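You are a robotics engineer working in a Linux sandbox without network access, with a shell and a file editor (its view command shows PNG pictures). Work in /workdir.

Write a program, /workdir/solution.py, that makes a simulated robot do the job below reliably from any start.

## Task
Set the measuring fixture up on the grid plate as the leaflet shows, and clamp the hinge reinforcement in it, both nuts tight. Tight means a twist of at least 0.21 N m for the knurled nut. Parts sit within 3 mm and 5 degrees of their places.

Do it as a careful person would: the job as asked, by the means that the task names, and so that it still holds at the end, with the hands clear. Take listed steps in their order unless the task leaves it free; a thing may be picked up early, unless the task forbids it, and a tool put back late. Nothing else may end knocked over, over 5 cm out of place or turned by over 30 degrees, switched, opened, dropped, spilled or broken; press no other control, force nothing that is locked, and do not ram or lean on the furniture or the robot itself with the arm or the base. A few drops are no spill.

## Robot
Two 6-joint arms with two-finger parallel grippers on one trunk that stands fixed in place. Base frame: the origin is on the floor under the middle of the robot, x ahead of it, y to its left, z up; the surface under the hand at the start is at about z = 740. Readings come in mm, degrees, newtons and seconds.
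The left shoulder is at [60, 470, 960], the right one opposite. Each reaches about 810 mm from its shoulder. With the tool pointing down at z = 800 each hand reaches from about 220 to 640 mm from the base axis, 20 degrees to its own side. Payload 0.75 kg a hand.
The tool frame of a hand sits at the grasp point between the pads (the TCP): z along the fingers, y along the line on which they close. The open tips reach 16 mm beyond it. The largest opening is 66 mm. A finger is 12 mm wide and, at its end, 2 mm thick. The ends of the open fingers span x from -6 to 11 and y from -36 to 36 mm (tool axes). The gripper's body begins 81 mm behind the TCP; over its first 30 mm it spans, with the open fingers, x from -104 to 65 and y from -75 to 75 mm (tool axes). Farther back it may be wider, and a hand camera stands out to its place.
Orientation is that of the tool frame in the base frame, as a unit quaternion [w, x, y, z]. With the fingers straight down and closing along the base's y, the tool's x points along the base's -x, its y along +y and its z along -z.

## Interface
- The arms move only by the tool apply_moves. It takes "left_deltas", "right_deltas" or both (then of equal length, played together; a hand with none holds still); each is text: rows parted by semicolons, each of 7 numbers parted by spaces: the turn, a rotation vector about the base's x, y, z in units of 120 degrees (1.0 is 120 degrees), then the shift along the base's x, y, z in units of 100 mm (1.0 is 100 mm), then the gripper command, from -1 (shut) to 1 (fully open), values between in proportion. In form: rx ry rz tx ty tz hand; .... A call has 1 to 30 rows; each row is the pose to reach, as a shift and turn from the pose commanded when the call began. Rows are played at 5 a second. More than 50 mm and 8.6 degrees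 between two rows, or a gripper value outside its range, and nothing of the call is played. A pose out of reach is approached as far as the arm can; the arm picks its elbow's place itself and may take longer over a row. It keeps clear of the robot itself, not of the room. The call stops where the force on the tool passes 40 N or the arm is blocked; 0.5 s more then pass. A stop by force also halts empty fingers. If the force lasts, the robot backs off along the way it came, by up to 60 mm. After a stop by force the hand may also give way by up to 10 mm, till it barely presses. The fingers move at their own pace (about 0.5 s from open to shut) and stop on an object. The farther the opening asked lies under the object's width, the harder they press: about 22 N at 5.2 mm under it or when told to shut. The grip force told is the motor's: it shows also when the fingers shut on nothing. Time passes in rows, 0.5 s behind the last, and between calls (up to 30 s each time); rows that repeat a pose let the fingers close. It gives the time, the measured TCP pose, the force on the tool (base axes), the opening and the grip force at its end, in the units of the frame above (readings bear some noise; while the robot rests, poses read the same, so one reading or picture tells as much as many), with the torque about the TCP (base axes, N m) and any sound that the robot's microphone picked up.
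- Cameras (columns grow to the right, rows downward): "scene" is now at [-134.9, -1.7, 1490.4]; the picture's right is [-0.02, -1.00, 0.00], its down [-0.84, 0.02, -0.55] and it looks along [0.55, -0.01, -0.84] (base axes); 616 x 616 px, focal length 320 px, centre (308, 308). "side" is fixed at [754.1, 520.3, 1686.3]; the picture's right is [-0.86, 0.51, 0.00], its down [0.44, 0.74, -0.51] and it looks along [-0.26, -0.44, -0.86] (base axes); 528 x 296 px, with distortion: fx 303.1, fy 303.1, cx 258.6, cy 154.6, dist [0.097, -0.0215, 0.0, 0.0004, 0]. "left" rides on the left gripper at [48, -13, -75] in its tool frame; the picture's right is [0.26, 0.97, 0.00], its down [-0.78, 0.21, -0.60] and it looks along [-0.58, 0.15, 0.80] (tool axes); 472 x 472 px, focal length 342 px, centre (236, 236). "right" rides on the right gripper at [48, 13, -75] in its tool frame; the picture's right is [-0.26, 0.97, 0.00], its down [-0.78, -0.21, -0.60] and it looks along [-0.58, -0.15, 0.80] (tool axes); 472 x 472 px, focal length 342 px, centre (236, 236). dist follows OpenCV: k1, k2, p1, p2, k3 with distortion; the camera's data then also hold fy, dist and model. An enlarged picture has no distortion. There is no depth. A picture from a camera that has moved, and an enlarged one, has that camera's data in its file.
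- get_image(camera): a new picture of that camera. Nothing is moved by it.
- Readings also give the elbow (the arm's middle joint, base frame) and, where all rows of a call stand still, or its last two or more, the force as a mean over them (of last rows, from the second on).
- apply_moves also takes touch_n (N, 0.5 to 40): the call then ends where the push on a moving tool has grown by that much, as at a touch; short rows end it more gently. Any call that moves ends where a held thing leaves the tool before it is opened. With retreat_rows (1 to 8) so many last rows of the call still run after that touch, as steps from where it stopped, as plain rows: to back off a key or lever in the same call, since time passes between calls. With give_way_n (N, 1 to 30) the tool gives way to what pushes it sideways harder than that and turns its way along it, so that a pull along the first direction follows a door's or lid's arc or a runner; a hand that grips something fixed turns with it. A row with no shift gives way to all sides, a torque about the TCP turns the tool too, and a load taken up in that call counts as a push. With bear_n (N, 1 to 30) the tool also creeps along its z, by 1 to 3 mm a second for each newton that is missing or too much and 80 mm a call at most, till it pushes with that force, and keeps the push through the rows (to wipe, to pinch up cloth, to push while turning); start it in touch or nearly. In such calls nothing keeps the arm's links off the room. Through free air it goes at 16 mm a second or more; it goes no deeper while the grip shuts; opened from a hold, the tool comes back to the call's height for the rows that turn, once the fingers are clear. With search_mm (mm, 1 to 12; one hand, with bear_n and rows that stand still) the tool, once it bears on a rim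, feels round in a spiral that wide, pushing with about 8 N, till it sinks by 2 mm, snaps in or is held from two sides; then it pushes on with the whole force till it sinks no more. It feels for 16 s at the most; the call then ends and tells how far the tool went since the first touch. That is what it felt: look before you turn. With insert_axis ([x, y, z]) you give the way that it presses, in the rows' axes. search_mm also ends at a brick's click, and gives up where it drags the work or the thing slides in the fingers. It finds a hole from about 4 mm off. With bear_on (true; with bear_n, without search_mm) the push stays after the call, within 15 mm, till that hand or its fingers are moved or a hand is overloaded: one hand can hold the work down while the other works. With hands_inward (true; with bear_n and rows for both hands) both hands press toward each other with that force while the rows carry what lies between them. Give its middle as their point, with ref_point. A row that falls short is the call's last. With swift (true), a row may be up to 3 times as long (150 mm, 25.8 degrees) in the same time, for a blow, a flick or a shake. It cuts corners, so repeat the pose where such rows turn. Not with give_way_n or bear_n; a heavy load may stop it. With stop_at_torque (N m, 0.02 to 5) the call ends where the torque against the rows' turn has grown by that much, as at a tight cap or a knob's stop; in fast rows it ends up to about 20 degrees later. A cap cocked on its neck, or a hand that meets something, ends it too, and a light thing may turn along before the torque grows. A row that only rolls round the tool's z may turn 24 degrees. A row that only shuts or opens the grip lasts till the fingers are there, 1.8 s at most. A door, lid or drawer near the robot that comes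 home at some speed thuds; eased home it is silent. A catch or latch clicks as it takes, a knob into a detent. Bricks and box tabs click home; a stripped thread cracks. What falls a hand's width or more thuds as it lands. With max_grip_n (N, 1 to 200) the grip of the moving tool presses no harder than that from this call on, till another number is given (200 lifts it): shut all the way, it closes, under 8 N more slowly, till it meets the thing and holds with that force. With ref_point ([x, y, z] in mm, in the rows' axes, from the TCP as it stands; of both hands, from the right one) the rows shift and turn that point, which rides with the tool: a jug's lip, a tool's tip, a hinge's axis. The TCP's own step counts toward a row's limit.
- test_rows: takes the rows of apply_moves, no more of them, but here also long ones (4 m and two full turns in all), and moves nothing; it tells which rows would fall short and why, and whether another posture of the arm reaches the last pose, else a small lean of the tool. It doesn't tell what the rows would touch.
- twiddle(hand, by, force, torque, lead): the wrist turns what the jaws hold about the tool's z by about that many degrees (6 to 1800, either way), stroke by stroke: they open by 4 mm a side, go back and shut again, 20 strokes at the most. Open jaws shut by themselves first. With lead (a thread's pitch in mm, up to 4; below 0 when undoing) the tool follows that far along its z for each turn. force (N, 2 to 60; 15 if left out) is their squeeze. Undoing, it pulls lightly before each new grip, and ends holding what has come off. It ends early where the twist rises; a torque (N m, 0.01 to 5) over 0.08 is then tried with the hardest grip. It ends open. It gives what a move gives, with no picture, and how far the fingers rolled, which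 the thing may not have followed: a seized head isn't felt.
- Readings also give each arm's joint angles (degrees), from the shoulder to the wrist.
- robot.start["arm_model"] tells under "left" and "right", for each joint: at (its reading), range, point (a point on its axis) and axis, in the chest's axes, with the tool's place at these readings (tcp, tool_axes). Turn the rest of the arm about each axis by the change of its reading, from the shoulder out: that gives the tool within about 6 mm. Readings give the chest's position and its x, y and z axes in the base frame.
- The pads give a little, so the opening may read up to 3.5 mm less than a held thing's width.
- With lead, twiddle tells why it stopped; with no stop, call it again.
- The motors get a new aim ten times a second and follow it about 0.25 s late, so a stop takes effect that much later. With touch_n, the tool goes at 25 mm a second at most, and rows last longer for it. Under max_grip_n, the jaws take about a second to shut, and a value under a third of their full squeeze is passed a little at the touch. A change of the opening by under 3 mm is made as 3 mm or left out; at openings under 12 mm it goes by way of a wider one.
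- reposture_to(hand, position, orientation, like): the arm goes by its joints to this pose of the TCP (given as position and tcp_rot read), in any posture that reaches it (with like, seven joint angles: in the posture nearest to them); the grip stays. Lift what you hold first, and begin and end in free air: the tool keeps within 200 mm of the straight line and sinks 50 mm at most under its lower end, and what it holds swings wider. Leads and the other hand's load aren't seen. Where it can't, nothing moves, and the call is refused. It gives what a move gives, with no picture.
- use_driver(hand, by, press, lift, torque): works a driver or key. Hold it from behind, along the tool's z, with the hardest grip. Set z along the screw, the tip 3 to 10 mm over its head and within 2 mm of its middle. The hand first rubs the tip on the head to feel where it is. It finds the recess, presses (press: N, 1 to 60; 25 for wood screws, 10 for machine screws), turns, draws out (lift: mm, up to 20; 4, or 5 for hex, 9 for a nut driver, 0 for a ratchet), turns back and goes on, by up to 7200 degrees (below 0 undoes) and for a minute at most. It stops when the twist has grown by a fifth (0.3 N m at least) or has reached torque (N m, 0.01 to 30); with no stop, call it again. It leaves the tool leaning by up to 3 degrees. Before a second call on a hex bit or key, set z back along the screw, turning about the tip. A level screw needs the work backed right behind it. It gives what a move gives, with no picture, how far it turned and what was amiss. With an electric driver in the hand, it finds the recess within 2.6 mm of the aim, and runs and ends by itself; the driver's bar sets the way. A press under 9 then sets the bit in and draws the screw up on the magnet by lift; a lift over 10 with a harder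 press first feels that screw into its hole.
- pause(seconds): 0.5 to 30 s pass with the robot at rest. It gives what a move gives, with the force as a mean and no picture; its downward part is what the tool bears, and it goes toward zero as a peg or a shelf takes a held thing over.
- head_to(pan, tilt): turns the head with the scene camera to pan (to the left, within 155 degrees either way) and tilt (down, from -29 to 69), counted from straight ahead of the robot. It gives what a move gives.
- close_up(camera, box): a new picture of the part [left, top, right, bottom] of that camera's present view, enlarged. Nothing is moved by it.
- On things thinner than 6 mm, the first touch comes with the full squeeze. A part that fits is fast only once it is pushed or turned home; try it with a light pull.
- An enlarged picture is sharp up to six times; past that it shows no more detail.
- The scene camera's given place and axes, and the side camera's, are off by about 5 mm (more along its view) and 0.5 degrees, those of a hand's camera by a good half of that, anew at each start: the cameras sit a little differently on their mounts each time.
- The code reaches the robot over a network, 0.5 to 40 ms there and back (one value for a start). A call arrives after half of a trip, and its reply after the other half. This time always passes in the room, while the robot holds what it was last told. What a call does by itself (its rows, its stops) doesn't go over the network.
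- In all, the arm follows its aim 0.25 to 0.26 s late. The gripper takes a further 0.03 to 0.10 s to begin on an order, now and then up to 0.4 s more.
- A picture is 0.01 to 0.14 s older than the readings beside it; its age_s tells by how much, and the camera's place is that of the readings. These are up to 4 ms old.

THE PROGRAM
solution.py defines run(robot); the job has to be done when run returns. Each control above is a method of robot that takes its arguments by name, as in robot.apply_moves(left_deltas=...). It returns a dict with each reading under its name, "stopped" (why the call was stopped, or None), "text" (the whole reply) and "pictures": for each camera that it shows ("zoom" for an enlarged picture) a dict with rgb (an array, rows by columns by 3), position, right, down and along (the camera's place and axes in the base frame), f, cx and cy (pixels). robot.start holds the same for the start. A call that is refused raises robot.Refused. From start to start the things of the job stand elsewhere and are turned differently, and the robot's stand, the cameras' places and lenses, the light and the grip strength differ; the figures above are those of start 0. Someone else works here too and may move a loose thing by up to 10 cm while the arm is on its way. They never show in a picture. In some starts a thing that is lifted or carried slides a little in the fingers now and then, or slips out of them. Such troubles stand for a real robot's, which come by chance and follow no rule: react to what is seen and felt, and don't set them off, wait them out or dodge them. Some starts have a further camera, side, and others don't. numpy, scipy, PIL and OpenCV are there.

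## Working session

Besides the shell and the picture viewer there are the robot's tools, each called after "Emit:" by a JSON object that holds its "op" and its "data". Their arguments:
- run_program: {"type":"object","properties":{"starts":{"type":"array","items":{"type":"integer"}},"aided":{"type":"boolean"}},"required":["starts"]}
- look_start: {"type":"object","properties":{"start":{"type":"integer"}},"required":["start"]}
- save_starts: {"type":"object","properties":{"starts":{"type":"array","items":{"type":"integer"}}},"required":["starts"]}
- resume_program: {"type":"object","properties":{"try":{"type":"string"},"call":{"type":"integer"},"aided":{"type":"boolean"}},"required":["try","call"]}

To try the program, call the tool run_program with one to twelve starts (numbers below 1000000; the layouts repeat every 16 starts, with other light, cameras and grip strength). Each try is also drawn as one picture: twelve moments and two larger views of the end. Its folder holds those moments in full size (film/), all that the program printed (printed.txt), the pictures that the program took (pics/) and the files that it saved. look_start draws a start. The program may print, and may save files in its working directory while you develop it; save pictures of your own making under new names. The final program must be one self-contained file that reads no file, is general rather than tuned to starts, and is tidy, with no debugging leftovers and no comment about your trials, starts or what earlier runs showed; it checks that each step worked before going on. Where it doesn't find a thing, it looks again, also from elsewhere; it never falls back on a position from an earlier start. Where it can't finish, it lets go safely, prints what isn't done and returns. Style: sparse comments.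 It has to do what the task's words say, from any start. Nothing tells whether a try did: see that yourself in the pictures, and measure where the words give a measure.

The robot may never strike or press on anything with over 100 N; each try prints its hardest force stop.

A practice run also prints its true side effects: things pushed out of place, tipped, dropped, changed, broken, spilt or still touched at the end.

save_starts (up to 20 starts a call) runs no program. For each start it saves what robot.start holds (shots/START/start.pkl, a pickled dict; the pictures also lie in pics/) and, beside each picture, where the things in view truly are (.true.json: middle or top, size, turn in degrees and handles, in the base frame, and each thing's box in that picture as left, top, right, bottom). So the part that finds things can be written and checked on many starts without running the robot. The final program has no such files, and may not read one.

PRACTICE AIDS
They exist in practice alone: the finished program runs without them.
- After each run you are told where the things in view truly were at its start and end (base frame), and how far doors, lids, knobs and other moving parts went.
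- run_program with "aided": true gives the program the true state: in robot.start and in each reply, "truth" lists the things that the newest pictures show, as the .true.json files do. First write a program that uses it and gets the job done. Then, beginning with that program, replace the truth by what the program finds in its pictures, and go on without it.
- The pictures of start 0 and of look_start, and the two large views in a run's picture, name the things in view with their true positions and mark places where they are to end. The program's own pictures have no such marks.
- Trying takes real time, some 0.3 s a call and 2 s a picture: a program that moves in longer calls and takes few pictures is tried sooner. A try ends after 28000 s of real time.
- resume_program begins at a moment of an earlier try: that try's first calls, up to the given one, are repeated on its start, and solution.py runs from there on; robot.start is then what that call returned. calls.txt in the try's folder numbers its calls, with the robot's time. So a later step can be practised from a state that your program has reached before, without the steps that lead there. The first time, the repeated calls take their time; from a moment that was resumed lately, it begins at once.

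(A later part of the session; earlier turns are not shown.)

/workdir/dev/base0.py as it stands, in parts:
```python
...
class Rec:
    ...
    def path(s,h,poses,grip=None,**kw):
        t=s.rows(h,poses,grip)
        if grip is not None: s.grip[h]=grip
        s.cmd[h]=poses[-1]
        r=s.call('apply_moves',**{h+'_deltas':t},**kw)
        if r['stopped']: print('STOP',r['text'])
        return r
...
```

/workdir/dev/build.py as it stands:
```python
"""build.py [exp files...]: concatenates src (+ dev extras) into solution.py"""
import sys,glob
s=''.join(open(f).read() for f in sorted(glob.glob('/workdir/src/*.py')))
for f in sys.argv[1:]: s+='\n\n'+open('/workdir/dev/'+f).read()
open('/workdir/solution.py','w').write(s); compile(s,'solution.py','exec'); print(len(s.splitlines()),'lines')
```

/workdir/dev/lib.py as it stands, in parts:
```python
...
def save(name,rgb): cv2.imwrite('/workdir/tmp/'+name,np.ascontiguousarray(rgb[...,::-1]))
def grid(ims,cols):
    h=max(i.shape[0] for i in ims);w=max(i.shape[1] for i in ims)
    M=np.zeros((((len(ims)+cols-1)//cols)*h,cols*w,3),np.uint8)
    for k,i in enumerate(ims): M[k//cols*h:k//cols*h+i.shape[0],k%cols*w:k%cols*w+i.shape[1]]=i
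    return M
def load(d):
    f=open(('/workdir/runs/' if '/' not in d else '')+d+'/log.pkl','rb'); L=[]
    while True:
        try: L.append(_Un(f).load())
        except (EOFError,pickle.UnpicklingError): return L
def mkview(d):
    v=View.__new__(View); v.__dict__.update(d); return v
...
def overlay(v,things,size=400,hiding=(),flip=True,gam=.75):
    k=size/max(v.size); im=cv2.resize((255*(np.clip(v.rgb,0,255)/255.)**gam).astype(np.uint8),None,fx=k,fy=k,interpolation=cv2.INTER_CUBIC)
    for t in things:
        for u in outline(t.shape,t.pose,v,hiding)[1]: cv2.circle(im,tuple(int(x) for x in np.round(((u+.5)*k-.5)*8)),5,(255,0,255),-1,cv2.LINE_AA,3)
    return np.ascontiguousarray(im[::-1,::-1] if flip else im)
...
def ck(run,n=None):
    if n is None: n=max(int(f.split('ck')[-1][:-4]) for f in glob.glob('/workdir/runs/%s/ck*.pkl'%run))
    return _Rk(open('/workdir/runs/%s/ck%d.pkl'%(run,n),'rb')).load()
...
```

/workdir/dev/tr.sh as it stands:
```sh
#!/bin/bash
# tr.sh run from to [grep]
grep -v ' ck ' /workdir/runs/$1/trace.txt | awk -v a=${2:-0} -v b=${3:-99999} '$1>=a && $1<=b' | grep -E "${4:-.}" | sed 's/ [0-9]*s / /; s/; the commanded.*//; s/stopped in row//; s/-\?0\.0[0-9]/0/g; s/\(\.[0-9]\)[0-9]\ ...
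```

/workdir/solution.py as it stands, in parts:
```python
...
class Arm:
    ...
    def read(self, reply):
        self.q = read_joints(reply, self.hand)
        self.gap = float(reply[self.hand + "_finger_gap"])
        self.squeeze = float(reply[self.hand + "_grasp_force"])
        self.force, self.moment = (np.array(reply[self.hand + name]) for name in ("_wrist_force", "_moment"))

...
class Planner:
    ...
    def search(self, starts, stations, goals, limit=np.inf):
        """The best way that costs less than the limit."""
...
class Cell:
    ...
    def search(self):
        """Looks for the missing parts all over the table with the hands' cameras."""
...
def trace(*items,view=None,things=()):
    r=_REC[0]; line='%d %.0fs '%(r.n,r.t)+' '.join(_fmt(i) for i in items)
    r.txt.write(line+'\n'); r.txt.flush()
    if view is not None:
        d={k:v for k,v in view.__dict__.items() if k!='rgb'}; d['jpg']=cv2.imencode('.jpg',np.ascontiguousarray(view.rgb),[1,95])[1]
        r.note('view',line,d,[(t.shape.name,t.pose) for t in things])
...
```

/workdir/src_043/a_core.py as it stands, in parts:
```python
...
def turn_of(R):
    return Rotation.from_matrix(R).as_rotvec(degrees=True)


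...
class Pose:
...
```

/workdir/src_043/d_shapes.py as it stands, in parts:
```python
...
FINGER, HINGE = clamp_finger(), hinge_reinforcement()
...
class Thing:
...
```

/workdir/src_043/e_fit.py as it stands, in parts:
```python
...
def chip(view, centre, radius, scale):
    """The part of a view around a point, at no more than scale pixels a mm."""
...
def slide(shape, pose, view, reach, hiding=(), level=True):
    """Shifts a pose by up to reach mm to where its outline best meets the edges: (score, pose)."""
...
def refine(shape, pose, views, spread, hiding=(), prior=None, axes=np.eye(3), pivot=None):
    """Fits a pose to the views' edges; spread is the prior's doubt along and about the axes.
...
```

```bash
cd /workdir && cat src/d_shapes.py
```

```text
# ---------------------------------------------------------------- the shapes of things

def circle(radius, centre=(0, 0, 0), count=24, start=0.0, end=360.0):
    a = np.radians(np.linspace(start, end, count + 1))
    return np.column_stack([radius * np.cos(a), radius * np.sin(a), 0 * a]) + centre


def box(xs, ys, zs):
    return np.array(list(itertools.product(xs, ys, zs)), float)


def loop(*corners):
    return np.array(corners + corners[:1], float)


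def along(line, step):
    """Evenly spaced points on a polyline, and its direction at each."""
    ends = np.r_[0, np.cumsum(norm(np.diff(line, axis=0)))]
    count = max(1, round(ends[-1] / step))
    at = (np.arange(count) + 0.5) * ends[-1] / count
    points = np.column_stack([np.interp(at, ends, column) for column in line.T])
    return points, unit(np.diff(line, axis=0))[np.searchsorted(ends, at) - 1]


class Solid:
    """The convex hull of some corners."""

    def __init__(self, corners, colour="grey"):
        hull = ConvexHull(corners)
        planes = np.unique(hull.equations.round(4), axis=0)
        self.normals, self.offsets = planes[:, :3].T, planes[:, 3]
        self.corners, self.colour = hull.points[hull.vertices], colour
        self.facets = hull.points[hull.simplices]

    def distance(self, points):
        return (points @ self.normals + self.offsets).max(-1)

    def blocks(self, points, eye, grow):
        start = points @ self.normals + self.offsets - grow
        slope = eye @ self.normals + self.offsets - grow - start
        crossing = -start / np.where(abs(slope) < 1e-9, 1e-9, slope)
        return np.where(slope < 0, crossing, 0).max(1).clip(0) < np.where(slope >= 0, crossing, 1).min(1)

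    def skin(self, step):
        """Points all over its surface, about step apart."""
        points = []
        for facet in self.facets:
            n = int(np.ceil(2 * norm(facet - np.roll(facet, 1, 0)).max() / step))
            i, j = np.triu_indices(n + 1)
            points.append(np.column_stack([i, j - i, n - j]) @ facet / n)
        points = np.vstack(points)
        points = points[np.argsort(-((points @ self.normals + self.offsets) > -0.01).sum(1), kind="stable")]
        return points[np.unique(np.floor(points / step), axis=0, return_index=True)[1]]


class Shape:
    """Convex solids with the lines that show on them; bores are (mouth, way out), holes take pegs."""

    def __init__(self, name, solids, lines=(), step=1.5, bores=(), holes=()):
        self.name, self.solids, self.step = name, solids, step
        self.bores, self.holes = bores, np.reshape(holes, (-1, 3))
        self.corners = np.vstack([solid.corners for solid in solids])
        self.middle = (self.corners.min(0) + self.corners.max(0)) / 2
        self.size = norm(self.corners - self.middle).max()
        self.height = self.corners[:, 2].max()
        self.lines = [along(line, step) for line in lines]
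        skins = [solid.skin(3 * step) for solid in solids]
        self.skin = np.vstack(skins)
        self.patches = np.vstack([0.85 * skin + 0.15 * skin.mean(0) for skin in skins])
        self.colours = np.repeat([solid.colour for solid in solids], [len(skin) for skin in skins])

    def edges(self, eye):
        """Points on its edges, their directions, and how far each can be trusted."""
        return [(points, runs, np.ones(len(points))) for points, runs in self.lines]

    def distance(self, points):
        return np.min([solid.distance(points) for solid in self.solids], axis=0)

    def blocks(self, points, eye, grow=-0.2):
        return np.any([solid.blocks(points, eye, grow) for solid in self.solids], axis=0)


class Turned(Shape):
    """A body of revolution: pieces of (colour, [(radius, height), ...]), bores of (radius, height), a ball."""

    def __init__(self, name, pieces, bores=(), ball=None):
        solids = [Solid(np.vstack([circle(r, UP * z)[1:] for r, z in profile]), colour) for colour, profile in pieces]
        if ball:
            solids.append(Solid(np.vstack([circle(ball[0] * np.cos(a), UP * (ball[1] + ball[0] * np.sin(a)), 12)[1:]
                                           for a in np.radians(np.linspace(-80, 80, 9))]), "white"))
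        super().__init__(name, solids, [circle(r, UP * z, 48) for r, z in bores], 1.0,
                         [(UP * z, UP if z else -UP) for _, z in bores])
        self.ball, self.flanks, self.rims = ball, [], []
        for _, profile in pieces:
            self.flanks += [pair for pair in zip(profile, profile[1:]) if pair[1][1] - pair[0][1] > 1.2]
            runs = unit(np.diff([(0, profile[0][1]), *profile, (0, profile[-1][1])], axis=0))
            for (r, z), pair in zip(profile, zip(runs, runs[1:])):
                points, tangents = along(circle(r, UP * z, 48), self.step)
                faces = [unit(points * [1, 1, 0]) * dz - UP * dr for dr, dz in pair]
                self.rims.append((points, tangents, faces, 0.7 if pair[0] @ pair[1] < 0.3 else 0.15))

    def edges(self, eye):
        lines = []
        for (r0, z0), (r1, z1) in self.flanks:
            cosine = (r0 + (r1 - r0) * (eye[2] - z0) / (z1 - z0)) / max(np.hypot(eye[0], eye[1]), 1e-6)
            for side in (1, -1) if abs(cosine) < 1 else ():
                out = rz(heading(eye) + side * np.degrees(np.arccos(cosine)))[:, 0]
                lines.append(np.array([out * r0 + UP * z0, out * r1 + UP * z1]))
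        if self.ball:
            radius, to_eye = self.ball[0], eye - UP * self.ball[1]
            sine = radius / norm(to_eye)
            rim = circle(radius * np.sqrt(1 - sine ** 2), UP * radius * sine, 48)
            lines.append(rim @ between(UP, unit(to_eye)).T + UP * self.ball[1])
        edges = [(points, runs, np.ones(len(points))) for points, runs in (along(line, self.step) for line in lines)]
        for points, runs, faces, crease in self.rims:
            shown = sum(((eye - points) * face).sum(1) > 0 for face in faces)
            edges.append((points[shown > 0], runs[shown > 0], np.where(shown == 1, 1.0, crease)[shown > 0]))
        return edges + [(points, runs, 0.6 * trust) for points, runs, trust in super().edges(eye)]


def drum(radius, low, high, below=0.0, above=0.0):
    """The profile of a cylinder with chamfered ends."""
    return ([(radius - below, low)] * (below > 0) + [(radius, low + below), (radius, high - above)]
            + [(radius - above, high)] * (above > 0))


def column(name, colour, top):
    return Turned(name, [("grey", drum(5, 0, 14, 1.5)), (colour, drum(11, 14, top, 0, 0.8))], [(4.8, top)])


def sleeve(name, colour, radius, top, chamfer):
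    return Turned(name, [(colour, drum(radius, 0, top, chamfer, chamfer))], [(4.8, top), (4.8, 0)])


def clamp_finger():
    """Its hole is on the z axis, and it points along -x."""
    rims = [np.vstack([circle(11, UP * z, 12, -90, 90), circle(11, (-46, 0, z), 12, 90, 270), [[0, -11, z]]])
            for z in (0, 10)]
    return Shape("clamp finger", [Solid(np.vstack(rims), "orange")], rims + [circle(4.5, UP * z) for z in (0, 10)],
                 bores=[(UP * 10, UP), (UP * 0, -UP)])


def hinge_reinforcement():
    """In the plate's axes when it is in place; z counts from the underside of its low part."""
    bends = [(100, 0), (-25, 0), (-45, 20), (-100, 20)]
    solids = [Solid([(x, y, z + dz) for x in xs for y, z in pair for dz in (0, top)])
              for pair in zip(bends, bends[1:]) for xs, top in (((-43, 43), 2), ((-43, -41), 10))]
    block = [np.vstack([circle(3, (9 * a, 6 + 19 * b, z), 3, start, start + 90)
                        for a, b, start in ((1, 1, 0), (-1, 1, 90), (-1, -1, 180), (1, -1, 270))] + [[[12, 25, z]]])
             for z in (2, 18)]
    lines = [np.array([(x, y, z + dz) for y, z in bends], float) for x, dz in ((43, 0), (43, 2), (-43, 0), (-43, 10))]
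    lines += [np.array([(-43, y, z + dz), (43, y, z + dz)], float) for y, z in bends[::3] for dz in (0, 2)]
    slot = np.vstack([circle(5.3, (-25, -73.5, 22), 12, 0, 180), circle(5.3, (-25, -76.5, 22), 12, 180, 360)])
    lines += block + [slot, circle(5.3, (-25, 75, 2))] + [circle(3.8, (0, y, 18)) for y in (-5, 17)]
    return Shape("hinge reinforcement", solids + [Solid(np.vstack(block), "dark")], lines, 2.0)


def rack(name, xs, ys, border):
    corners = box((-border[0], border[0]), (-border[1], border[1]), (0, 22))
    lines = [loop(*corners[[k, k + 2, k + 6, k + 4]]) for k in (0, 1)]
    holes = box(xs, ys, (22,))
    return Shape(name, [Solid(corners, "black")], lines + [circle(5.8, hole) for hole in holes], 3.0, holes=holes)


GOLD, BLUE = column("gold column", "gold", 44), column("blue column", "blue", 64)
PAD = Turned("rest pad", [("red", drum(4, 0, 10, 1.5)), ("red", drum(9, 10, 20, 0, 0.8))])
PIN = Turned("locating pin", [("grey", drum(4, 0, 10, 1.5)), ("grey", drum(9, 10, 20)),
                              ("grey", [(5, 20), (5, 23), (1.5, 33)])])
SPHERE = Turned("reference sphere", [("black", drum(5, 0, 14, 1.5)), ("black", drum(9, 14, 32, 0, 1)),
                                     ("black", drum(4, 32, 48))], ball=(12.5, 59))
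BLACK_SPACER, WHITE_SPACER = sleeve("black spacer", "black", 10, 42, 0.5), sleeve("white spacer", "white", 10, 62, 0.5)
NUT = Turned("knurled nut", [("brass", drum(9, 0, 4)), ("brass", drum(14, 4, 15.7))], [(5, 15.7), (5, 0)])
FINGER, HINGE = clamp_finger(), hinge_reinforcement()
RACKS = {rack("wide rack", (-30, 30), (-60, 0, 60), (55, 85)): (60, 300),
         rack("narrow rack", (0,), (-75, -25, 25, 75), (20, 95)): (-70, 300)}
LEAFLET = Shape("leaflet", [Solid(np.vstack([box((-3, 160), (-210, 210), (0,)), box((148,), (-210, 210), (260,))]), "white")],
                [loop((-3, -210, 0), (-3, 210, 0), (148, 210, 260), (148, -210, 260))], 8.0)
PARTS = {GOLD: 2, BLUE: 2, PAD: 2, PIN: 2, BLACK_SPACER: 1, WHITE_SPACER: 1, HINGE: 1, FINGER: 2, NUT: 2, SPHERE: 2}
PEGS = {GOLD: 14, BLUE: 14, SPHERE: 14, PAD: 10, PIN: 10}
MASSES = {HINGE: 0.33, SPHERE: 0.1}
REVERSIBLE = (BLACK_SPACER, WHITE_SPACER, FINGER)
STUDS = {"left": GRID[3, 1] + UP * 62, "right": GRID[3, 4] + UP * 82}
PLATE = Shape("plate", [Solid(box((-100, 100), (-150, 150), (-20, 0))), Solid(box((-11, 11), (-172, 172), (-20, -8)))],
              step=30.0, holes=HOLES)
BODY = Shape("robot", [Solid(box((0, 192), (-620, 620), (700, 882)))], step=100.0)
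STUD = Turned("stud", [("grey", [(4, -82), (4, 0)])])
JAW = Shape("jaw", [Solid(np.vstack([box((x0, x1), (0, thick), (z,)) for z, x0, x1, thick in (
    (16, -2, 7, 2.5), (-10, -11, 14, 12), (-52, -27, 27, 22), (-72, -22, 22, 22))]))], step=1.7)
PALM = {hand: Shape("palm", [Solid(box((-23, 23), (-75, 75), (-97, -72))), Solid(box((-42, 18), (-38, 38), (-140, -97))),
                             Solid(box((-112, -42), (-24, 24), (-140, -92))),
                             Solid(CAMERA[hand](box((-8.5, 8.5), (-8.5, 8.5), (-17, 0)))),
                             Solid(box((-24, 24), (-24, 24), (-230, -140)))], step=3.6) for hand in SIDE}


@dataclass(eq=False)
class Thing:
    shape: Shape
    pose: Pose
    score: float = 1.0
    placed: bool = False
    depth: float = 0.0
    vouched: bool = False

    @property
    def middle(self):
        return self.pose(self.shape.middle)

    @property
    def loose(self):
        return self.shape in PARTS and not self.placed

    def distance(self, points):
        return self.shape.distance(self.pose.local(points))


def jaws(tool, gap):
    mirror = np.diag([1.0, -1, 1])
    return [Thing(JAW, tool * Pose([0, gap / 2, 0])), Thing(JAW, tool * Pose([0, -gap / 2, 0], mirror))]
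```

```bash
cd /workdir/dev && sed -n '60,90p' lib.py && cat > w2.py <<'EOF'
from lib import *
run=sys.argv[1]; job=ck(run); plate=job.cell.plate
V={}
for l in load(run):
    if l[0]=='view': V.setdefault(int(l[1].split()[0]),l)
ims=[]
for n in map(int,sys.argv[2:]):
    d=dict(V[n][2]); d['rgb']=cv2.imdecode(d.pop('jpg'),1); v=mkview(d)
    seat=plate*Pose([0,0,40]); known=[t for t in job.cell.things if t.shape is not HINGE and t.placed]
    part=chip(v,seat(HINGE.middle),HINGE.size+6,2.5)
    print(n,'noise',part.noise,'scale',part.scale)
    for sp in [(.01,)*6,(1,1,1,.3,.3,.5),(5,5,1,.5,.5,5)]:
        p,s,_=refine(HINGE,seat,[part],sp,known); print('  ',sp,round(s,2),p.p-seat.p,turn_of(p.R@seat.R.T))
    s,p=slide(HINGE,seat,chip(v,seat(HINGE.middle),HINGE.size+5,1.6),5,known); print('  slide',s,p.p-seat.p)
    ims.append(overlay(v,[Thing(HINGE,seat)],700,flip=v.pose.R[2,1]>0))
save('a.png',grid(ims,2))
EOF
python3 w2.py 043_start47 592 595
```

```text
    things=[Thing(SH[n],Pose(p,R),placed=pl) for n,p,R,pl in pickle.load(open('/workdir/tmp/layouts.pkl','rb'))[L]]
    return FakeRig(things[0].pose),things
def tilt_of(p): return round(float(np.degrees(np.arccos(-p.R[2,2]))*np.sign(-p.R[2,0])))
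def scatter(xs,ys,cols,xr,yr,size=260,title=''):
    im=np.full((size,size,3),255,np.uint8); f=lambda x,y:(int((x-xr[0])/(xr[1]-xr[0])*size),int((yr[1]-y)/(yr[1]-yr[0])*size))
    cv2.line(im,f(xr[0],0),f(xr[1],0),(150,)*3); cv2.line(im,f(0,yr[0]),f(0,yr[1]),(150,)*3); cv2.line(im,f(0,0),f(xr[1],xr[1]),(200,)*3); cv2.rectangle(im,(0,0),(size-1,size-1),(0,0,0))
    for x,y,c in zip(xs,ys,cols): cv2.circle(im,f(x,y),2,c,-1)
    return label(im,title)
class _Rk(pickle.Unpickler):
    def persistent_load(s,i): return {'shape':lambda:SH[i[1]],'robot':lambda:None,'class':lambda:globals()[i[1]],'rgb':lambda:None}[i[0]]()
def ck(run,n=None):
    if n is None: n=max(int(f.split('ck')[-1][:-4]) for f in glob.glob('/workdir/runs/%s/ck*.pkl'%run))
    return _Rk(open('/workdir/runs/%s/ck%d.pkl'%(run,n),'rb')).load()
def trace(*a,**k): pass
def checkpoint(*a): pass
def tool_at(run,n,hand,cell): return cell.rig.calibration.tool(hand,read_joints([l for l in load(run) if l[0]=='apply_moves' and l[3]<=n][-1][2],hand))
592 noise 2.875765 scale 2.286754615837894
   (0.01, 0.01, 0.01, 0.01, 0.01, 0.01) 0.06 [0. 0. 0.] [ 0. -0. -0.]
   (1, 1, 1, 0.3, 0.3, 0.5) 0.16 [ 0.62 -0.44  1.17] [ 0.02 -0.13 -0.33]
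   (5, 5, 1, 0.5, 0.5, 5) 0.24 [ 0.87 -0.31  1.2 ] [-0.19 -0.52 -0.9 ]
  slide 0.39292362332344055 [ 2.81 -1.41  0.  ]
595 noise 2.7970035 scale 2.058788478743404
   (0.01, 0.01, 0.01, 0.01, 0.01, 0.01) 0.03 [-0. -0. -0.] [-0. -0. -0.]
   (1, 1, 1, 0.3, 0.3, 0.5) 0.03 [-0.18 -0.11 -0.19] [-0.02  0.02  0.06]
   (5, 5, 1, 0.5, 0.5, 5) 0.03 [-0.22 -0.19 -0.12] [-0.05  0.04  0.07]
  slide 0.11936476826667786 [-1.67  6.01  0.  ]
```

View /workdir/tmp/a.png

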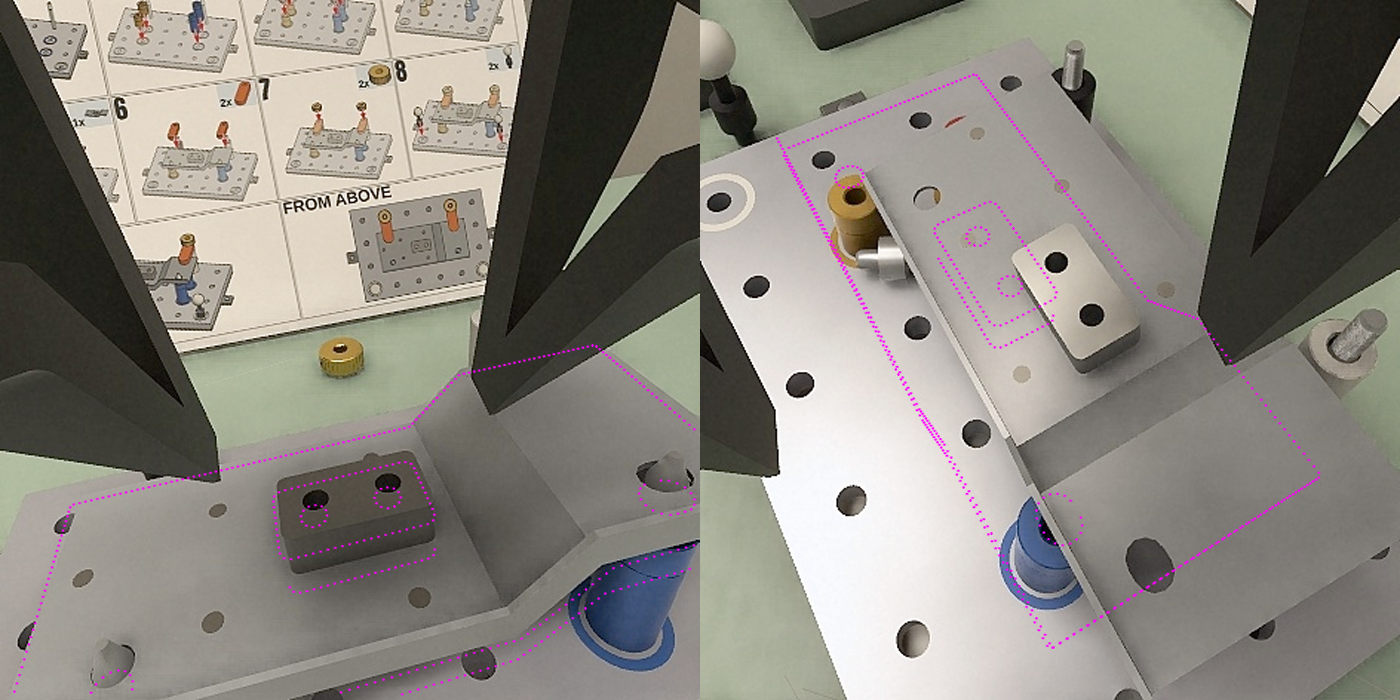

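```bash
cd /workdir && dev/tr.sh 043_start44 355 400 | grep -vE "settle|span" | cut -c1-100 | tail -22; echo; dev/tr.sh 043_start46 340 384 | grep -vE "settle|span"| cut -c1-100 | tail -16; echo;  dev/tr.sh 043_start51 262 300 | grep -vE "settle|span"| cut -c1-100 | tail -14; cat dev/st4.py
```

```text
355 look [0 -0.2 0.1] 1.0 0.6
361 grasp [6.5 -0.7 12.7] 16.5 29.2
364 in hand 0.7 [0 0 -0.8] [0 -0.1 0]
366 in hand 0.8 [0.1 0 0] [0 0.2 0]
374 enter [0 0 0] [-0.2 0.2 -6.3] 0.3 0
375 in hand 0.8 [1.4 0 1.7] [-0.4 -3.9 0.2]
376 home [0.1 -0.3 -1.8] 3.6 0 [-2.3 2.3 5.1]
377 in hand 0.8 [0 0 0.1] [0 0 0]
377 centre 0 [0 -0.2 1.9] [0.3 -0.4 0]
380 look [0 0.4 0.2] -1.3 0.8
384 ===== locating pin 1.0 ((right 20)) 0
386 look [17.1 15.3 -5.7] 14.4 0
386 TROUBLE the locating pin is not where it was
389 inspect locating pin [-5.3 -3.2 6.7] -135.2 0.2

355 grasp [-1.1 -0.4 16.3] 16.4 32.6
358 in hand 0.9 [0.6 0.1 -0.8] [0 -0.5 0]
361 in hand 0.9 [0 0 -0.2] [0 0.4 0]
367 enter [0 0 0] [0.6 0.3 -5.0] 0 1.1
368 in hand 0.9 [0 0 -0.1] [0 -0.2 0]
370 home [1.1 0.8 -0.4] 0.4 0 [-1.1 0.9 5.3]
371 in hand 0.9 [0 0 0] [-0.1 0.1 -0.1]
371 centre 0 [0 -1.2 0.4] [-0.5 0.1 0]
372 centre 0 [-0.2 -0.2 0] [-0.5 0.1 0]
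373 in hand 0.9 [0 0 0] [0 0 0]
373 centre 1 [-0.2 0 0] [-0.5 0.3 0]
376 look [-0.1 0.3 -0.5] -0.3 0.8
380 ===== rest pad 2.7 ((right 35)) 0
382 look [-0.7 0 2.4] -163.6 0.8
382 TROUBLE the rest pad lies otherwise than thought
382 ===== rest pad 17.8 ((right 35) (right 60)) 0

263 in hand 0.7 [0 0 0] [0 0 0]
267 enter [0 0 0] [0 -0.2 -5.2] 0.1 0
268 in hand 0.8 [0 0 0] [0 -0.1 0]
270 home [-0.1 -0.4 0.2] 0.3 0.1 [1.0 1.2 4.8]
273 look [0 0.1 0] 0.4 0.8
277 ===== rest pad 3.7 ((left 45)) 0
279 look [27.2 -2.3 0] 0 0
279 TROUBLE the rest pad is not where it was
283 inspect rest pad [-4.2 -5.8 5.8] 179.4 0.2
295 found 1 0 ((rest pad [498 361 749] 90))
295 ===== rest pad 5.5 ((left 50)) 0
298 look [0.2 0 -0.4] -178.6 0.8
from lib import *
import re
rows=[]
def vw(l):
    d=dict(l[2]); d['rgb']=cv2.imdecode(d.pop('jpg'),1); return mkview(d)
for d in sorted(glob.glob('/workdir/runs/041_*')+glob.glob('/workdir/runs/029_*')):
    run=os.path.basename(d); L=open(d+'/trace.txt').read().splitlines(); LL=load(run); log={l[3]:l for l in LL if l[0]=='apply_moves'}; V={l[1]:l for l in LL if l[0]=='view'}; job=ck(run); cal=job.cell.rig.calibration
    for k,l in enumerate(L):
        if '=====' in l: name=l.split('===== ')[1]
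        if ' enter ' in l and re.match('rest pad|locating pin',name):
            nxt=[m for m in L[k+1:k+8] if ' look ' in m or ' settle' in m or 'TROUBLE' in m][:1]
            if ' look ' not in nxt[0]: continue
            ok=re.search(r'look \[(\S+) (\S+) (\S+)\] \S+ (\S+)',nxt[0]); good=max(abs(float(ok.group(i))) for i in (1,2,3))<2.2 and float(ok.group(4))>.45
            ih=V[[m for m in L[k:k+8] if 'in hand' in m][0]]; held=ih[3][0][1]; n=int(nxt[0].split()[0])
            step=min(STEPS[:4],key=lambda s:norm((job.seat(s).p-held.p)[:2])); seat=job.seat(step)
            if norm((seat.p-held.p)[:2])>5: continue
            b=log[n-2]; hand='left' if 'left_deltas' in b[1] else 'right'; t0=cal.tool(hand,read_joints(log[int(l.split()[0])][2],hand)); t1=cal.tool(hand,read_joints(log[n-3][2] if n-3 in log else log[n-4][2],hand))
            top=UP*step.shape.height; out=[]
            for v,hide in ((vw(V[nxt[0]]),[Thing(SH[ih[3][0][0]],seat.raised(step.shape.height-10))]*good),(vw(ih),[Thing(SH[ih[3][0][0]],held)]+jaws(t0,17))):
                s=judge(step.shape,seat,v,hide,(2,2,0.3,0.2,0.2,1)); out.append((s.pose(top)-seat(top),s.score))
            p=held.p+t1.p-t0.p; y=unit(t1.R[:,1]*[1,1,0]); x=np.cross(y,UP); f=lambda w:np.round([w@x,w@y],1)
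            rows.append((good,run[:3],run[-2:],name[0],round(180-t1.lean),'free',f(p-seat.p-out[0][0]),round(out[0][1],1),'pushed',f(out[1][0]-out[0][0]),round(out[1][1],1),'rel',f(held.p-seat.p-out[1][0]),'cal',f(out[0][0])))
for r in [r for r in rows if not r[0]]: print(*r)
G=[r for r in rows if r[0]]
for i,nm in ((6,'free'),(9,'pushed'),(12,'rel'),(14,'cal')): print(nm,np.percentile([norm(r[i]) for r in G],[25,50,75,90,100]),len(G))
for r in sorted(G,key=lambda r:-norm(r[6]))[:8]: print(*r)
```

```bash
cd /workdir && for d in runs/03[0-9]_* runs/040_*; do n=$(grep -c TRIAL $d/trace.txt 2>/dev/null); [ "$n" != "0" ] && echo -n "$(basename $d):$n "; done; echo; cat runs/03[0-9]_*/trace.txt runs/040_*/trace.txt | grep TRIAL | awk '{print $4, $NF}' | sort | uniq -c | tr '\n' ';'; echo; grep -H TRIAL runs/03[0-9]_*/trace.txt runs/040_*/trace.txt | grep -v " ok" | sed 's/runs.//; s/.trace.txt//' | cut -c1-110 | head -40
```

```text
030_start29: 031_start29: 032_start29: 033_start29: 034_start29: 035_start29: 040_start22:48 040_start5:45 
     28 E ok;      1 H HIGH;      1 H LOST;     31 H ok;      5 S LOST;     27 S ok;
040_start22:533 665s TRIAL S pad 80 803 [1.7 -0.5 4.7] LOST
040_start22:1423 1608s TRIAL S pin 35 803 [0.9 1.1 0.5] LOST
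040_start22:1579 1792s TRIAL S pad 20 783 [0.04 -1.1 2.9] LOST
040_start22:1775 2031s TRIAL H pad 20 783 [-0.07 -0.9 2.6] HIGH
040_start5:432 551s TRIAL H pin 22 783 [0.8 0.8 2.2] LOST
040_start5:970 1222s TRIAL S pin 20 803 [-3.2 -0.6 2.0] LOST
040_start5:1082 1339s TRIAL S pad 20 803 [-2.3 1.3 1.6] LOST
```

```bash
cd /workdir && cat > dev/x16.py <<'EOF'
def run(robot):
    import time
    for k in range(26):
        r=robot.get_image(camera='right')
        out=[]
        for t in r.get('truth',[]):
            if 'hinge' in t['name'] or 'pin' in t['name'] and 'holder' not in t['name']: out.append((t['name'][:3],t.get('middle'),t.get('turn',t.get('turned'))))
        if k==0: print(r.keys(), r['truth'][:1])
        print(k,r.get('t'),out)
        time.sleep(0.05 if k<14 else 0.25)
EOF
python3 dev/build.py rec.py x16.py; sed -n 589,595p runs/043_start47/calls.txt | cut -c1-100
```

```text
2819 lines
589 731.7 s apply_moves
590 732.9 s apply_moves
591 734.7 s apply_moves
592 734.7 s get_image
593 736.0 s apply_moves
594 739.8 s apply_moves
595 739.8 s close_up
```

Emit:
{"op": "resume_program", "data": {"try": "043_start47", "call": 591, "aided": true}}

```text
start 47: the program ran to its end; ended at 738 s after 26 calls; force stops 0; side effects: none; picture: runs/044_start47/film.png
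truly, at the start (base frame, mm): short gold column middle [289.0, 102.0, 762.0], turned -33.0 degrees; locating pin middle [389.0, 105.0, 757.0], turned -80.0 degrees; short gold column middle [378.0, 15.0, 762.0], turned 59.0 degrees; rest pad middle [676.0, 204.0, 750.0], turned -110.0 degrees; tall blue column middle [620.0, 310.0, 772.0], turned -5.0 degrees; locating pin middle [350.0, -29.0, 757.0], turned 70.0 degrees; tall blue column middle [503.0, 314.0, 772.0], turned 86.0 degrees; rest pad middle [584.0, 57.0, 750.0], turned -65.0 degrees; reference sphere middle [312.0, 258.0, 776.0], turned -92.0 degrees; reference sphere middle [478.0, 43.0, 776.0], turned 178.0 degrees; hinge reinforcement middle [669.0, -484.0, 755.0], turned -66.0 degrees; short black spacer middle [333.0, -564.0, 761.0], turned 160.0 degrees; clamp finger middle [460.0, -344.0, 745.0], turned -32.0 degrees; long white spacer middle [344.0, -156.0, 771.0], turned -40.0 degrees; clamp finger middle [325.0, -280.0, 745.0], turned 86.0 degrees; knurled nut middle [670.0, -299.0, 748.0], turned 85.0 degrees
truly, at the end (base frame, mm): short gold column middle [555.0, -55.0, 768.0], turned -83.0 degrees; locating pin middle [511.0, -77.0, 769.0], turned -116.0 degrees; short gold column middle [505.0, -55.0, 768.0], turned 29.0 degrees; rest pad middle [555.0, -55.0, 790.0], turned -160.0 degrees; tall blue column middle [555.0, -205.0, 778.0], turned -88.0 degrees; locating pin middle [645.0, -323.0, 749.0], turned -166.0 degrees; tall blue column middle [505.0, -205.0, 778.0], turned 101.0 degrees; rest pad middle [555.0, -205.0, 810.0], turned -71.0 degrees; reference sphere middle [312.0, 258.0, 776.0], turned -92.0 degrees; reference sphere middle [478.0, 43.0, 776.0], turned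 178.0 degrees; hinge reinforcement middle [548.0, -151.0, 815.0], turned -91.0 degrees; short black spacer middle [606.0, -55.0, 781.0], turned 35.0 degrees; clamp finger middle [460.0, -344.0, 745.0], turned -32.0 degrees; long white spacer middle [605.0, -204.0, 791.0], turned -60.0 degrees; clamp finger middle [325.0, -280.0, 745.0], turned 86.0 degrees; knurled nut middle [670.0, -299.0, 748.0], turned 85.0 degrees
dict_keys(['stopped', 'text', 'taken', 'truth', 'pictures']) [{'name': 'short gold column', 'centre': [555.0, -55.0, 768.0], 'size': [22.0, 22.0, 44.0], 'yaw': -83.0, 'tilt': 0, 'foot_top_z': [746.0, 790.0]}]
0 None [('loc', None, None), ('loc', None, None), ('hin', None, None)]
1 None [('loc', None, None), ('loc', None, None), ('hin', None, None)]
2 None [('loc', None, None), ('loc', None, None), ('hin', None, None)]
3 None [('loc', None, None), ('loc', None, None), ('hin', None, None)]
4 None [('loc', None, None), ('loc', None, None), ('hin', None, None)]
5 None [('loc', None, None), ('loc', None, None), ('hin', None, None)]
6 None [('loc', None, None), ('loc', None, None), ('hin', None, None)]
7 None [('loc', None, None), ('loc', None, None), ('hin', None, None)]
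8 None [('loc', None, None), ('loc', None, None), ('hin', None, None)]
9 None [('loc', None, None), ('loc', None, None), ('hin', None, None)]
10 None [('loc', None, None), ('loc', None, None), ('hin', None, None)]
11 None [('loc', None, None), ('loc', None, None), ('hin', None, None)]
12 None [('loc', None, None), ('loc', None, None), ('hin', None, None)]
13 None [('loc', None, None), ('loc', None, None), ('hin', None, None)]
14 None [('loc', None, None), ('loc', None, None), ('hin', None, None)]
15 None [('loc', None, None), ('loc', None, None), ('hin', None, None)]
16 None [('loc', None, None), ('loc', None, None), ('hin', None, None)]
17 None [('loc', None, None), ('loc', None, None), ('hin', None, None)]
18 None [('loc', None, None), ('loc', None, None), ('hin', None, None)]
19 None [('loc', None, None), ('loc', None, None), ('hin', None, None)]
20 None [('loc', None, None), ('loc', None, None), ('hin', None, None)]
21 None [('loc', None, None), ('loc', None, None), ('hin', None, None)]
22 None [('loc', None, None), ('loc', None, None), ('hin', None, None)]
23 None [('loc', None, None), ('loc', None, None), ('hin', None, None)]
24 None [('loc', None, None), ('loc', None, None), ('hin', None, None)]
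25 None [('loc', None, None), ('loc', None, None), ('hin', None, None)]
```

```bash
cd /workdir && ls runs/044_start47/pics | tail -8 | tr '\n' ' '; python3 - <<'EOF'
import cv2,glob,numpy as np
fs=sorted(glob.glob('/workdir/runs/044_start47/pics/*_right.png'))[-26:]
print(len(fs),fs[0])
ims=[cv2.imread(f)[::-1,::-1][200:472] for f in fs[:24:2]]
ims=[cv2.resize((255*(i/255.)**.7).astype(np.uint8),None,fx=.8,fy=.8) for i in ims]
cv2.imwrite('/workdir/tmp/a.png',np.vstack([np.hstack(ims[k:k+4]) for k in (0,4,8)]))
EOF
```

```text
664_right.json 664_right.png 665_right.json 665_right.png 666_right.json 666_right.png 667_right.json 667_right.png 26 /workdir/runs/044_start47/pics/642_right.png
```

View /workdir/tmp/a.png

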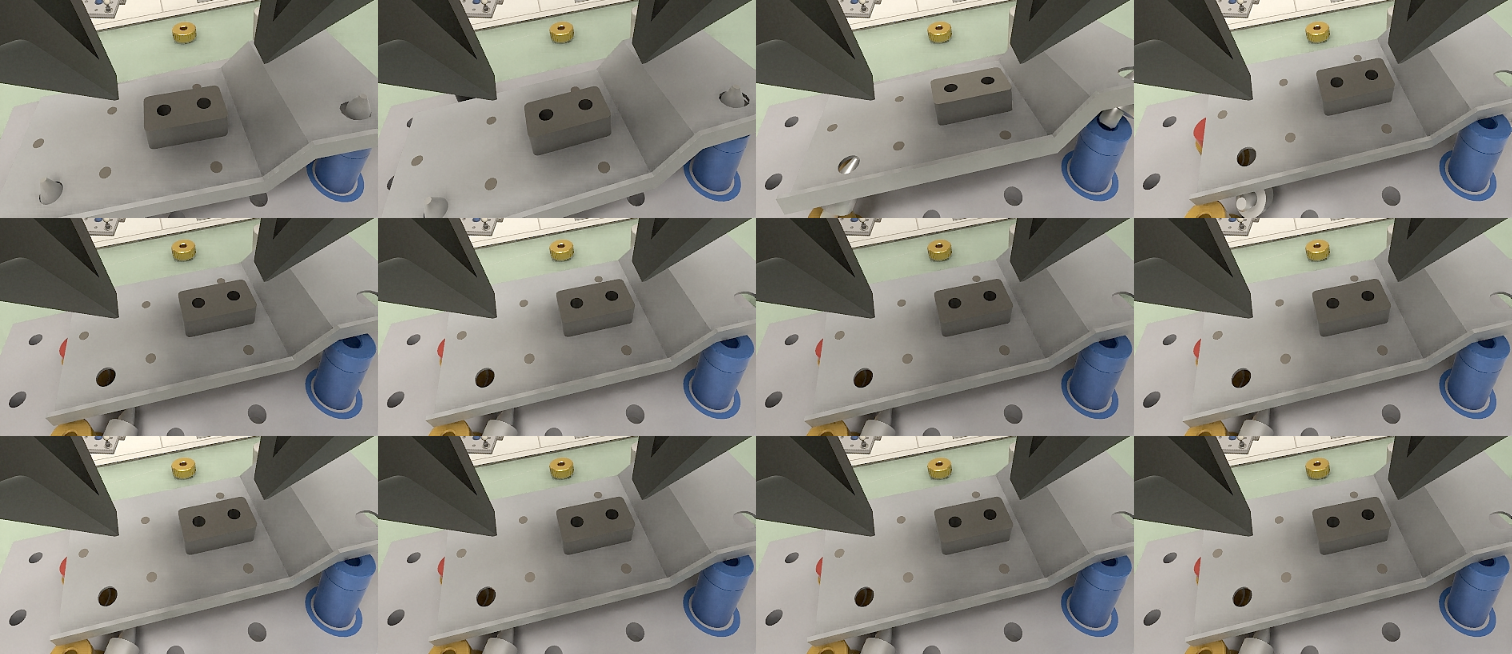

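```bash
cd /workdir && for r in 027 028 029 041 043; do f=$(ls runs/${r}_start*/solution.py | head -1); echo $r $(grep -m1 "Step(PAD" $f | cut -c10-50) $(grep -m1 "Step(HINGE" $f) $(grep -m1 "Step(GOLD" $f | cut -c9-45); done; cat > dev/st6.py <<'EOF'
import glob,re,os,collections
C=collections.defaultdict(lambda:[0,0]); bad=[]
for d in sorted(glob.glob('/workdir/runs/0[2-9]*')):
    if not os.path.exists(d+'/trace.txt'): continue
    run=os.path.basename(d); L=open(d+'/trace.txt').read().splitlines(); name='?'
    for k,l in enumerate(L):
        if '===== ' in l: name=' '.join(l.split('===== ')[1].split()[:2])
        if ' enter ' in l:
            nxt=[m for m in L[k+1:k+40] if ' look ' in m or ' settle' in m or 'TROUBLE' in m or ' enter ' in m][:1]
            if not nxt or ' look ' not in nxt[0]: continue
            ok=re.search(r'look \[(\S+) (\S+) (\S+)\] \S+ (\S+)',nxt[0])
            if not ok: continue
            good=max(abs(float(ok.group(i))) for i in (1,2,3))<3 and float(ok.group(4))>.3
            key=(run[:3] if run[:3] in('027','028','029','040','041','043') or run>'044' else 'old',name.split()[-1] if name.split()[-1] in('pad','pin','reinforcement') else 'other')
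            C[key][0]+=1; C[key][1]+=not good
            if not good and run[:3]!='040': bad.append(run[:3]+'_'+run[9:]+':'+nxt[0].split()[0]+':'+name.split()[-1][:3])
for r in sorted({k[0] for k in C}): print(r,{k[1]:'%d/%d'%(v[1],v[0]) for k,v in C.items() if k[0]==r})
print(*bad)
EOF
python3 dev/st6.py
```

```text
027 Step(PAD, (25, 75, 20), 10, 3), Step(PAD, Step(HINGE, (0, 0, 40), 13, 1.5), [Step(GOLD, (25, 75, -14), 14, 3), St
028 Step(PAD, (25, 75, 20), 10, 3), Step(PAD, Step(HINGE, (0, 0, 40), 13, 1.5), [Step(GOLD, (25, 75, -14), 14, 3), St
029 Step(PAD, (25, 75, 20), 10, 3), Step(PAD, Step(HINGE, (0, 0, 40), 13, 1.5), [Step(GOLD, (25, 75, -14), 14, 3), St
041 Step(PAD, (25, 75, 20), 10, 5.5), Step(PA Step(HINGE, (0, 0, 40), 13, 1.5), [Step(GOLD, (25, 75, -14), 14, 3), St
043 Step(PAD, (25, 75, 20), 10, 3), Step(PAD, Step(HINGE, (0, 0, 40), 13, 1.5), [Step(GOLD, (25, 75, -14), 14, 3), St
027 {'other': '0/63', 'pad': '0/20', 'pin': '0/14', 'reinforcement': '2/5'}
028 {'other': '2/46', 'pad': '1/11', 'pin': '0/8', 'reinforcement': '0/3'}
029 {'other': '0/50', 'pad': '0/14', 'pin': '2/13', 'reinforcement': '0/4'}
040 {'other': '0/10', 'pad': '3/53', 'pin': '3/42'}
041 {'other': '0/106', 'pad': '1/30', 'pin': '3/25', 'reinforcement': '0/9'}
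043 {'other': '1/118', 'pad': '1/29', 'pin': '0/23', 'reinforcement': '1/11'}
old {'other': '0/25', 'pad': '0/154', 'pin': '0/6', 'reinforcement': '0/2'}
027_16:449:rei 027_30:811:rei 028_20:1418:sph 028_20:1512:sph 028_26:305:pad 029_21:409:pin 029_29:334:pin 041_32:352:pin 041_38:270:pin 041_38:434:pin 041_40:247:pad 043_47:592:rei 043_52:1190:sph 043_53:331:pad
```

```bash
cd /workdir && for d in runs/02[0-6]_* runs/03[0-9]_*; do [ -f $d/trace.txt ] && echo -n "$(basename $d):$(grep -c ' enter ' $d/trace.txt) "; done; echo; for f in dev/x12.py dev/x13.py dev/x14.py; do echo "## $f"; head -c 1500 $f; done
```

```text
020_start0:0 021_start12:0 022_start0:7 022_start12:173 022_start13:18 022_start7:19 023_start13:0 024_start13:0 025_start7:0 036_start29:0 037_start29:0 038_start29:0 039_start21:0 039_start5:0 
## dev/x12.py
def run(robot):
    robot=Recorder(robot); w=restore(*(('022_start7',565) if robot.start['t']<760 else ('022_start13',641)))
    for a in w.cell.arms.values(): a.adrift=False
    try:
        seat,angles,height=w.args; w.start(Stop(seat,height),angles); checkpoint(w); w.run_down(seat)
    except Exception as e:
        trace(_tb.format_exc()[-500:]); print(repr(e))
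## dev/x13.py
def run(robot):
    rig=Rig(robot); arm=rig.arms['right']; arm.anchor(PARK['right'])
    for q in ([-10,66,42,0,15,0],[-10,67,42,0,15,0],[-10,68,42,0,15,0],[-10,69,42,0,15,0],[-10,69.5,42,0,15,0],[-10,69.9,42,0,15,0],[-10,71,42,0,15,0],[-10,60,35,0,15,0],[-10,60,30,0,15,0],[-10,60,24,0,15,0],[-10,60,18,0,15,0]):
        pose=fk('right',np.array(q,float))
        text=" ".join(f"{v:.6f}" for v in (*turn_of(pose.R @ arm.aim.R.T) / 120, *(pose.p - arm.aim.p) / 100, 1))
        print(q,pose.p.round(),robot.test_rows(right_deltas=text)['text'][:230])
## dev/x14.py
def run(robot):
    robot=Recorder(robot); job=restore('029_start29',308); cell=job.cell; arm=cell.arms['left']; rng=np.random.default_rng(SEED)
    for a in cell.arms.values(): a.read(robot.start)
    arm.aim=fk('left',arm.q); base=arm.tool.shifted(np.array([1.0,0.3,-0.2])); arm.adrift=False
    arm.grip(14.5); arm.grip(30); arm.shift(UP*30); arm.anchor(); t0=_tm.time(); last=None; seat=job.seat(STEPS[6])
    for V,up,count in PLAN:
        offs=[]; highs=[]
        for k in range(count):
            arm.settle(base.raised(3),PINCH,-UP,1.5)
            if k%3==1:
                view=cell.close_up('left',seat(PIN.corners),8); s=judge(PIN,seat,view,jaws(arm.tool,arm.gap),(1,1,4,3,3,0.1)); highs.append(s.pose.p[2]-seat.p[2])
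            arm.advance(PINCH,base.raised(0.6)(PINCH),-UP); arm.grip(24,0)
            if arm.gap<10: print('LOST',last,np.round(highs,1)); return
            g=arm.tool; d=rz(rng.uniform(0,360))[:,0]*OFF
            arm.glide(g.raised(up+2.5),3); arm.glide(g.shifted(d+UP*up),2)
            last=(V,k,(arm.tool.p-g.p).round(1),d.round(1)); offs.append(arm.tool.p-g.p); trace('trial',*last)
            arm.grip(*V)
        offs=np.array(offs); print(V,count,np.percentile(norm(offs[:,:2]),[10,50,90]),np.percentile(offs[:,2],[10,50,90]),np.round(highs,1),round(_tm.time()-t0))
```

```bash
cd /workdir && grep -E "=====" runs/022_start12/trace.txt | awk '{print $4,$5}' | sort | uniq -c; sed -n '400,420p' runs/022_start12/trace.txt | cut -c1-110; grep -n "def place" -A22 runs/022_start12/solution.py | head -60
```

```text
      2 blue column
      2 gold column
    154 rest pad
961 1172s settle [0.3 0.9 0.00]
963 1174s enter [0.00 0.00 0.00] [0.8 0.4 -5.1] 0.09 0.00
965 1176s home [1.2 -0.3 -0.6] 0.03 0.00 [-7.0 7.0 5.0]
968 1180s look [-0.2 0.8 0.5] -0.36 0.95
968 1180s ck 968
972 1186s ===== rest pad 14.36 ((left 0) (right 30)) [2.5 0.00 27.5]
974 1191s look [-0.2 -0.06 -0.8] -0.68 0.94
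977 1193s look [0.3 -0.2 -0.3] -0.42 0.90
979 1196s settle [-0.1 1.8 -0.00]
981 1198s settle [0.5 0.2 -0.00]
983 1200s grasp [1.7 1.4 16.5] 16.60 22.30
986 1203s in hand 0.85 [-0.2 0.07 0.08] [0.1 0.6 -0.00]
988 1207s in hand 0.82 [0.05 -0.02 -0.08] [0.07 0.2 -0.00]
990 1209s settle [0.2 1.8 0.00]
992 1211s settle [1.5 0.09 0.00]
994 1213s settle [0.4 -0.09 0.00]
996 1215s enter [0.00 0.00 0.00] [-0.5 -0.4 -5.6] 0.36 0.00
999 1218s home [-0.6 0.03 -0.6] 0.23 1.27 [0.3 -0.9 3.4]
1002 1222s look [-0.8 0.5 0.7] 1.46 0.90
1002 1222s ck 1002
1006 1227s ===== rest pad 14.34 ((left 0) (right 30)) [2.5 0.00 27.5]
1783:    def place(self, leg):
1784-        stop = leg.stop
1785-        goal = upright_like(stop.pose, self.shape, leg.place * self.load.pose)
1786-        self.carry(goal, stop.depth)
1787-        if stop.depth:
1788-            self.enter(goal, stop.depth)
1789-            self.sink(goal)
1790-        else:
1791-            self.set_down(goal)
1792-        self.release(stop, leg.hold.width)
1793-        self.look_at_part(5, anew=True)
1794-
1795-
1796-# ---------------------------------------------------------------- running a nut down its stud
1797-
1798-PITCH = 1.25
1799-
1800-
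1801-class NutRunner(Worker):
1802-    def swing(self, seat, hold, height):
1803-        """The nut's turns, falling, through which the hand can follow it in this hold."""
1804-        arm, obstacles = self.arm, Obstacles([t for t in self.cell.others(self.part) if t.distance(seat.p) < 330])
1805-        centre = azimuth_from(self.hand, seat.p) - heading(-hold.R[:, 0])
--
1825:    def place(self, leg):
1826-        arm, seat, height = self.arm, leg.stop.pose, leg.stop.depth
1827-        hold = self.load.pose.inv()
1828-        angles = self.swing(seat, hold, height)
1829-        trace("swing", np.array(angles))  # dev
1830-        goal = Pose(seat.p, rz(angles[0]))
1831-        self.carry(goal, height)
1832-        self.args = seat, angles, height  # dev
1833-        checkpoint(self)  # dev
1834-        self.start(seat, angles, height)
1835-
1836-    def start(self, seat, angles, height):
1837-        arm, goal = self.arm, Pose(seat.p, rz(angles[0]))
1838-        arm.settle(self.holding_at(goal.raised(height + 3)), self.load.pose.p, -UP)
1839-        left, lead = arm.advance(self.load.pose.p, goal.p + UP * (height - 4), -UP, 3.0)
1840-        trace("on stud", self.offset(goal).p - UP * height, self.offset(goal).lean, lead, arm.force)  # dev
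1841-        self.look_in_hand()
1842-        stopped = arm.follow(self.along(seat, self.load.pose.inv(), angles, self.offset(goal).p[2] - 2, PITCH))
1843-        trace("turned", self.offset(seat).p - UP * height, self.offset(goal).lean, self.twist(seat), arm.force, stopped)  # dev
1844-        self.look_in_hand()
1845-        arm.glide(arm.tool.raised(4), 2)
1846-        trace("pulled", self.offset(seat).p - UP * height, arm.force)  # dev
1847-        self.look_in_hand()
```

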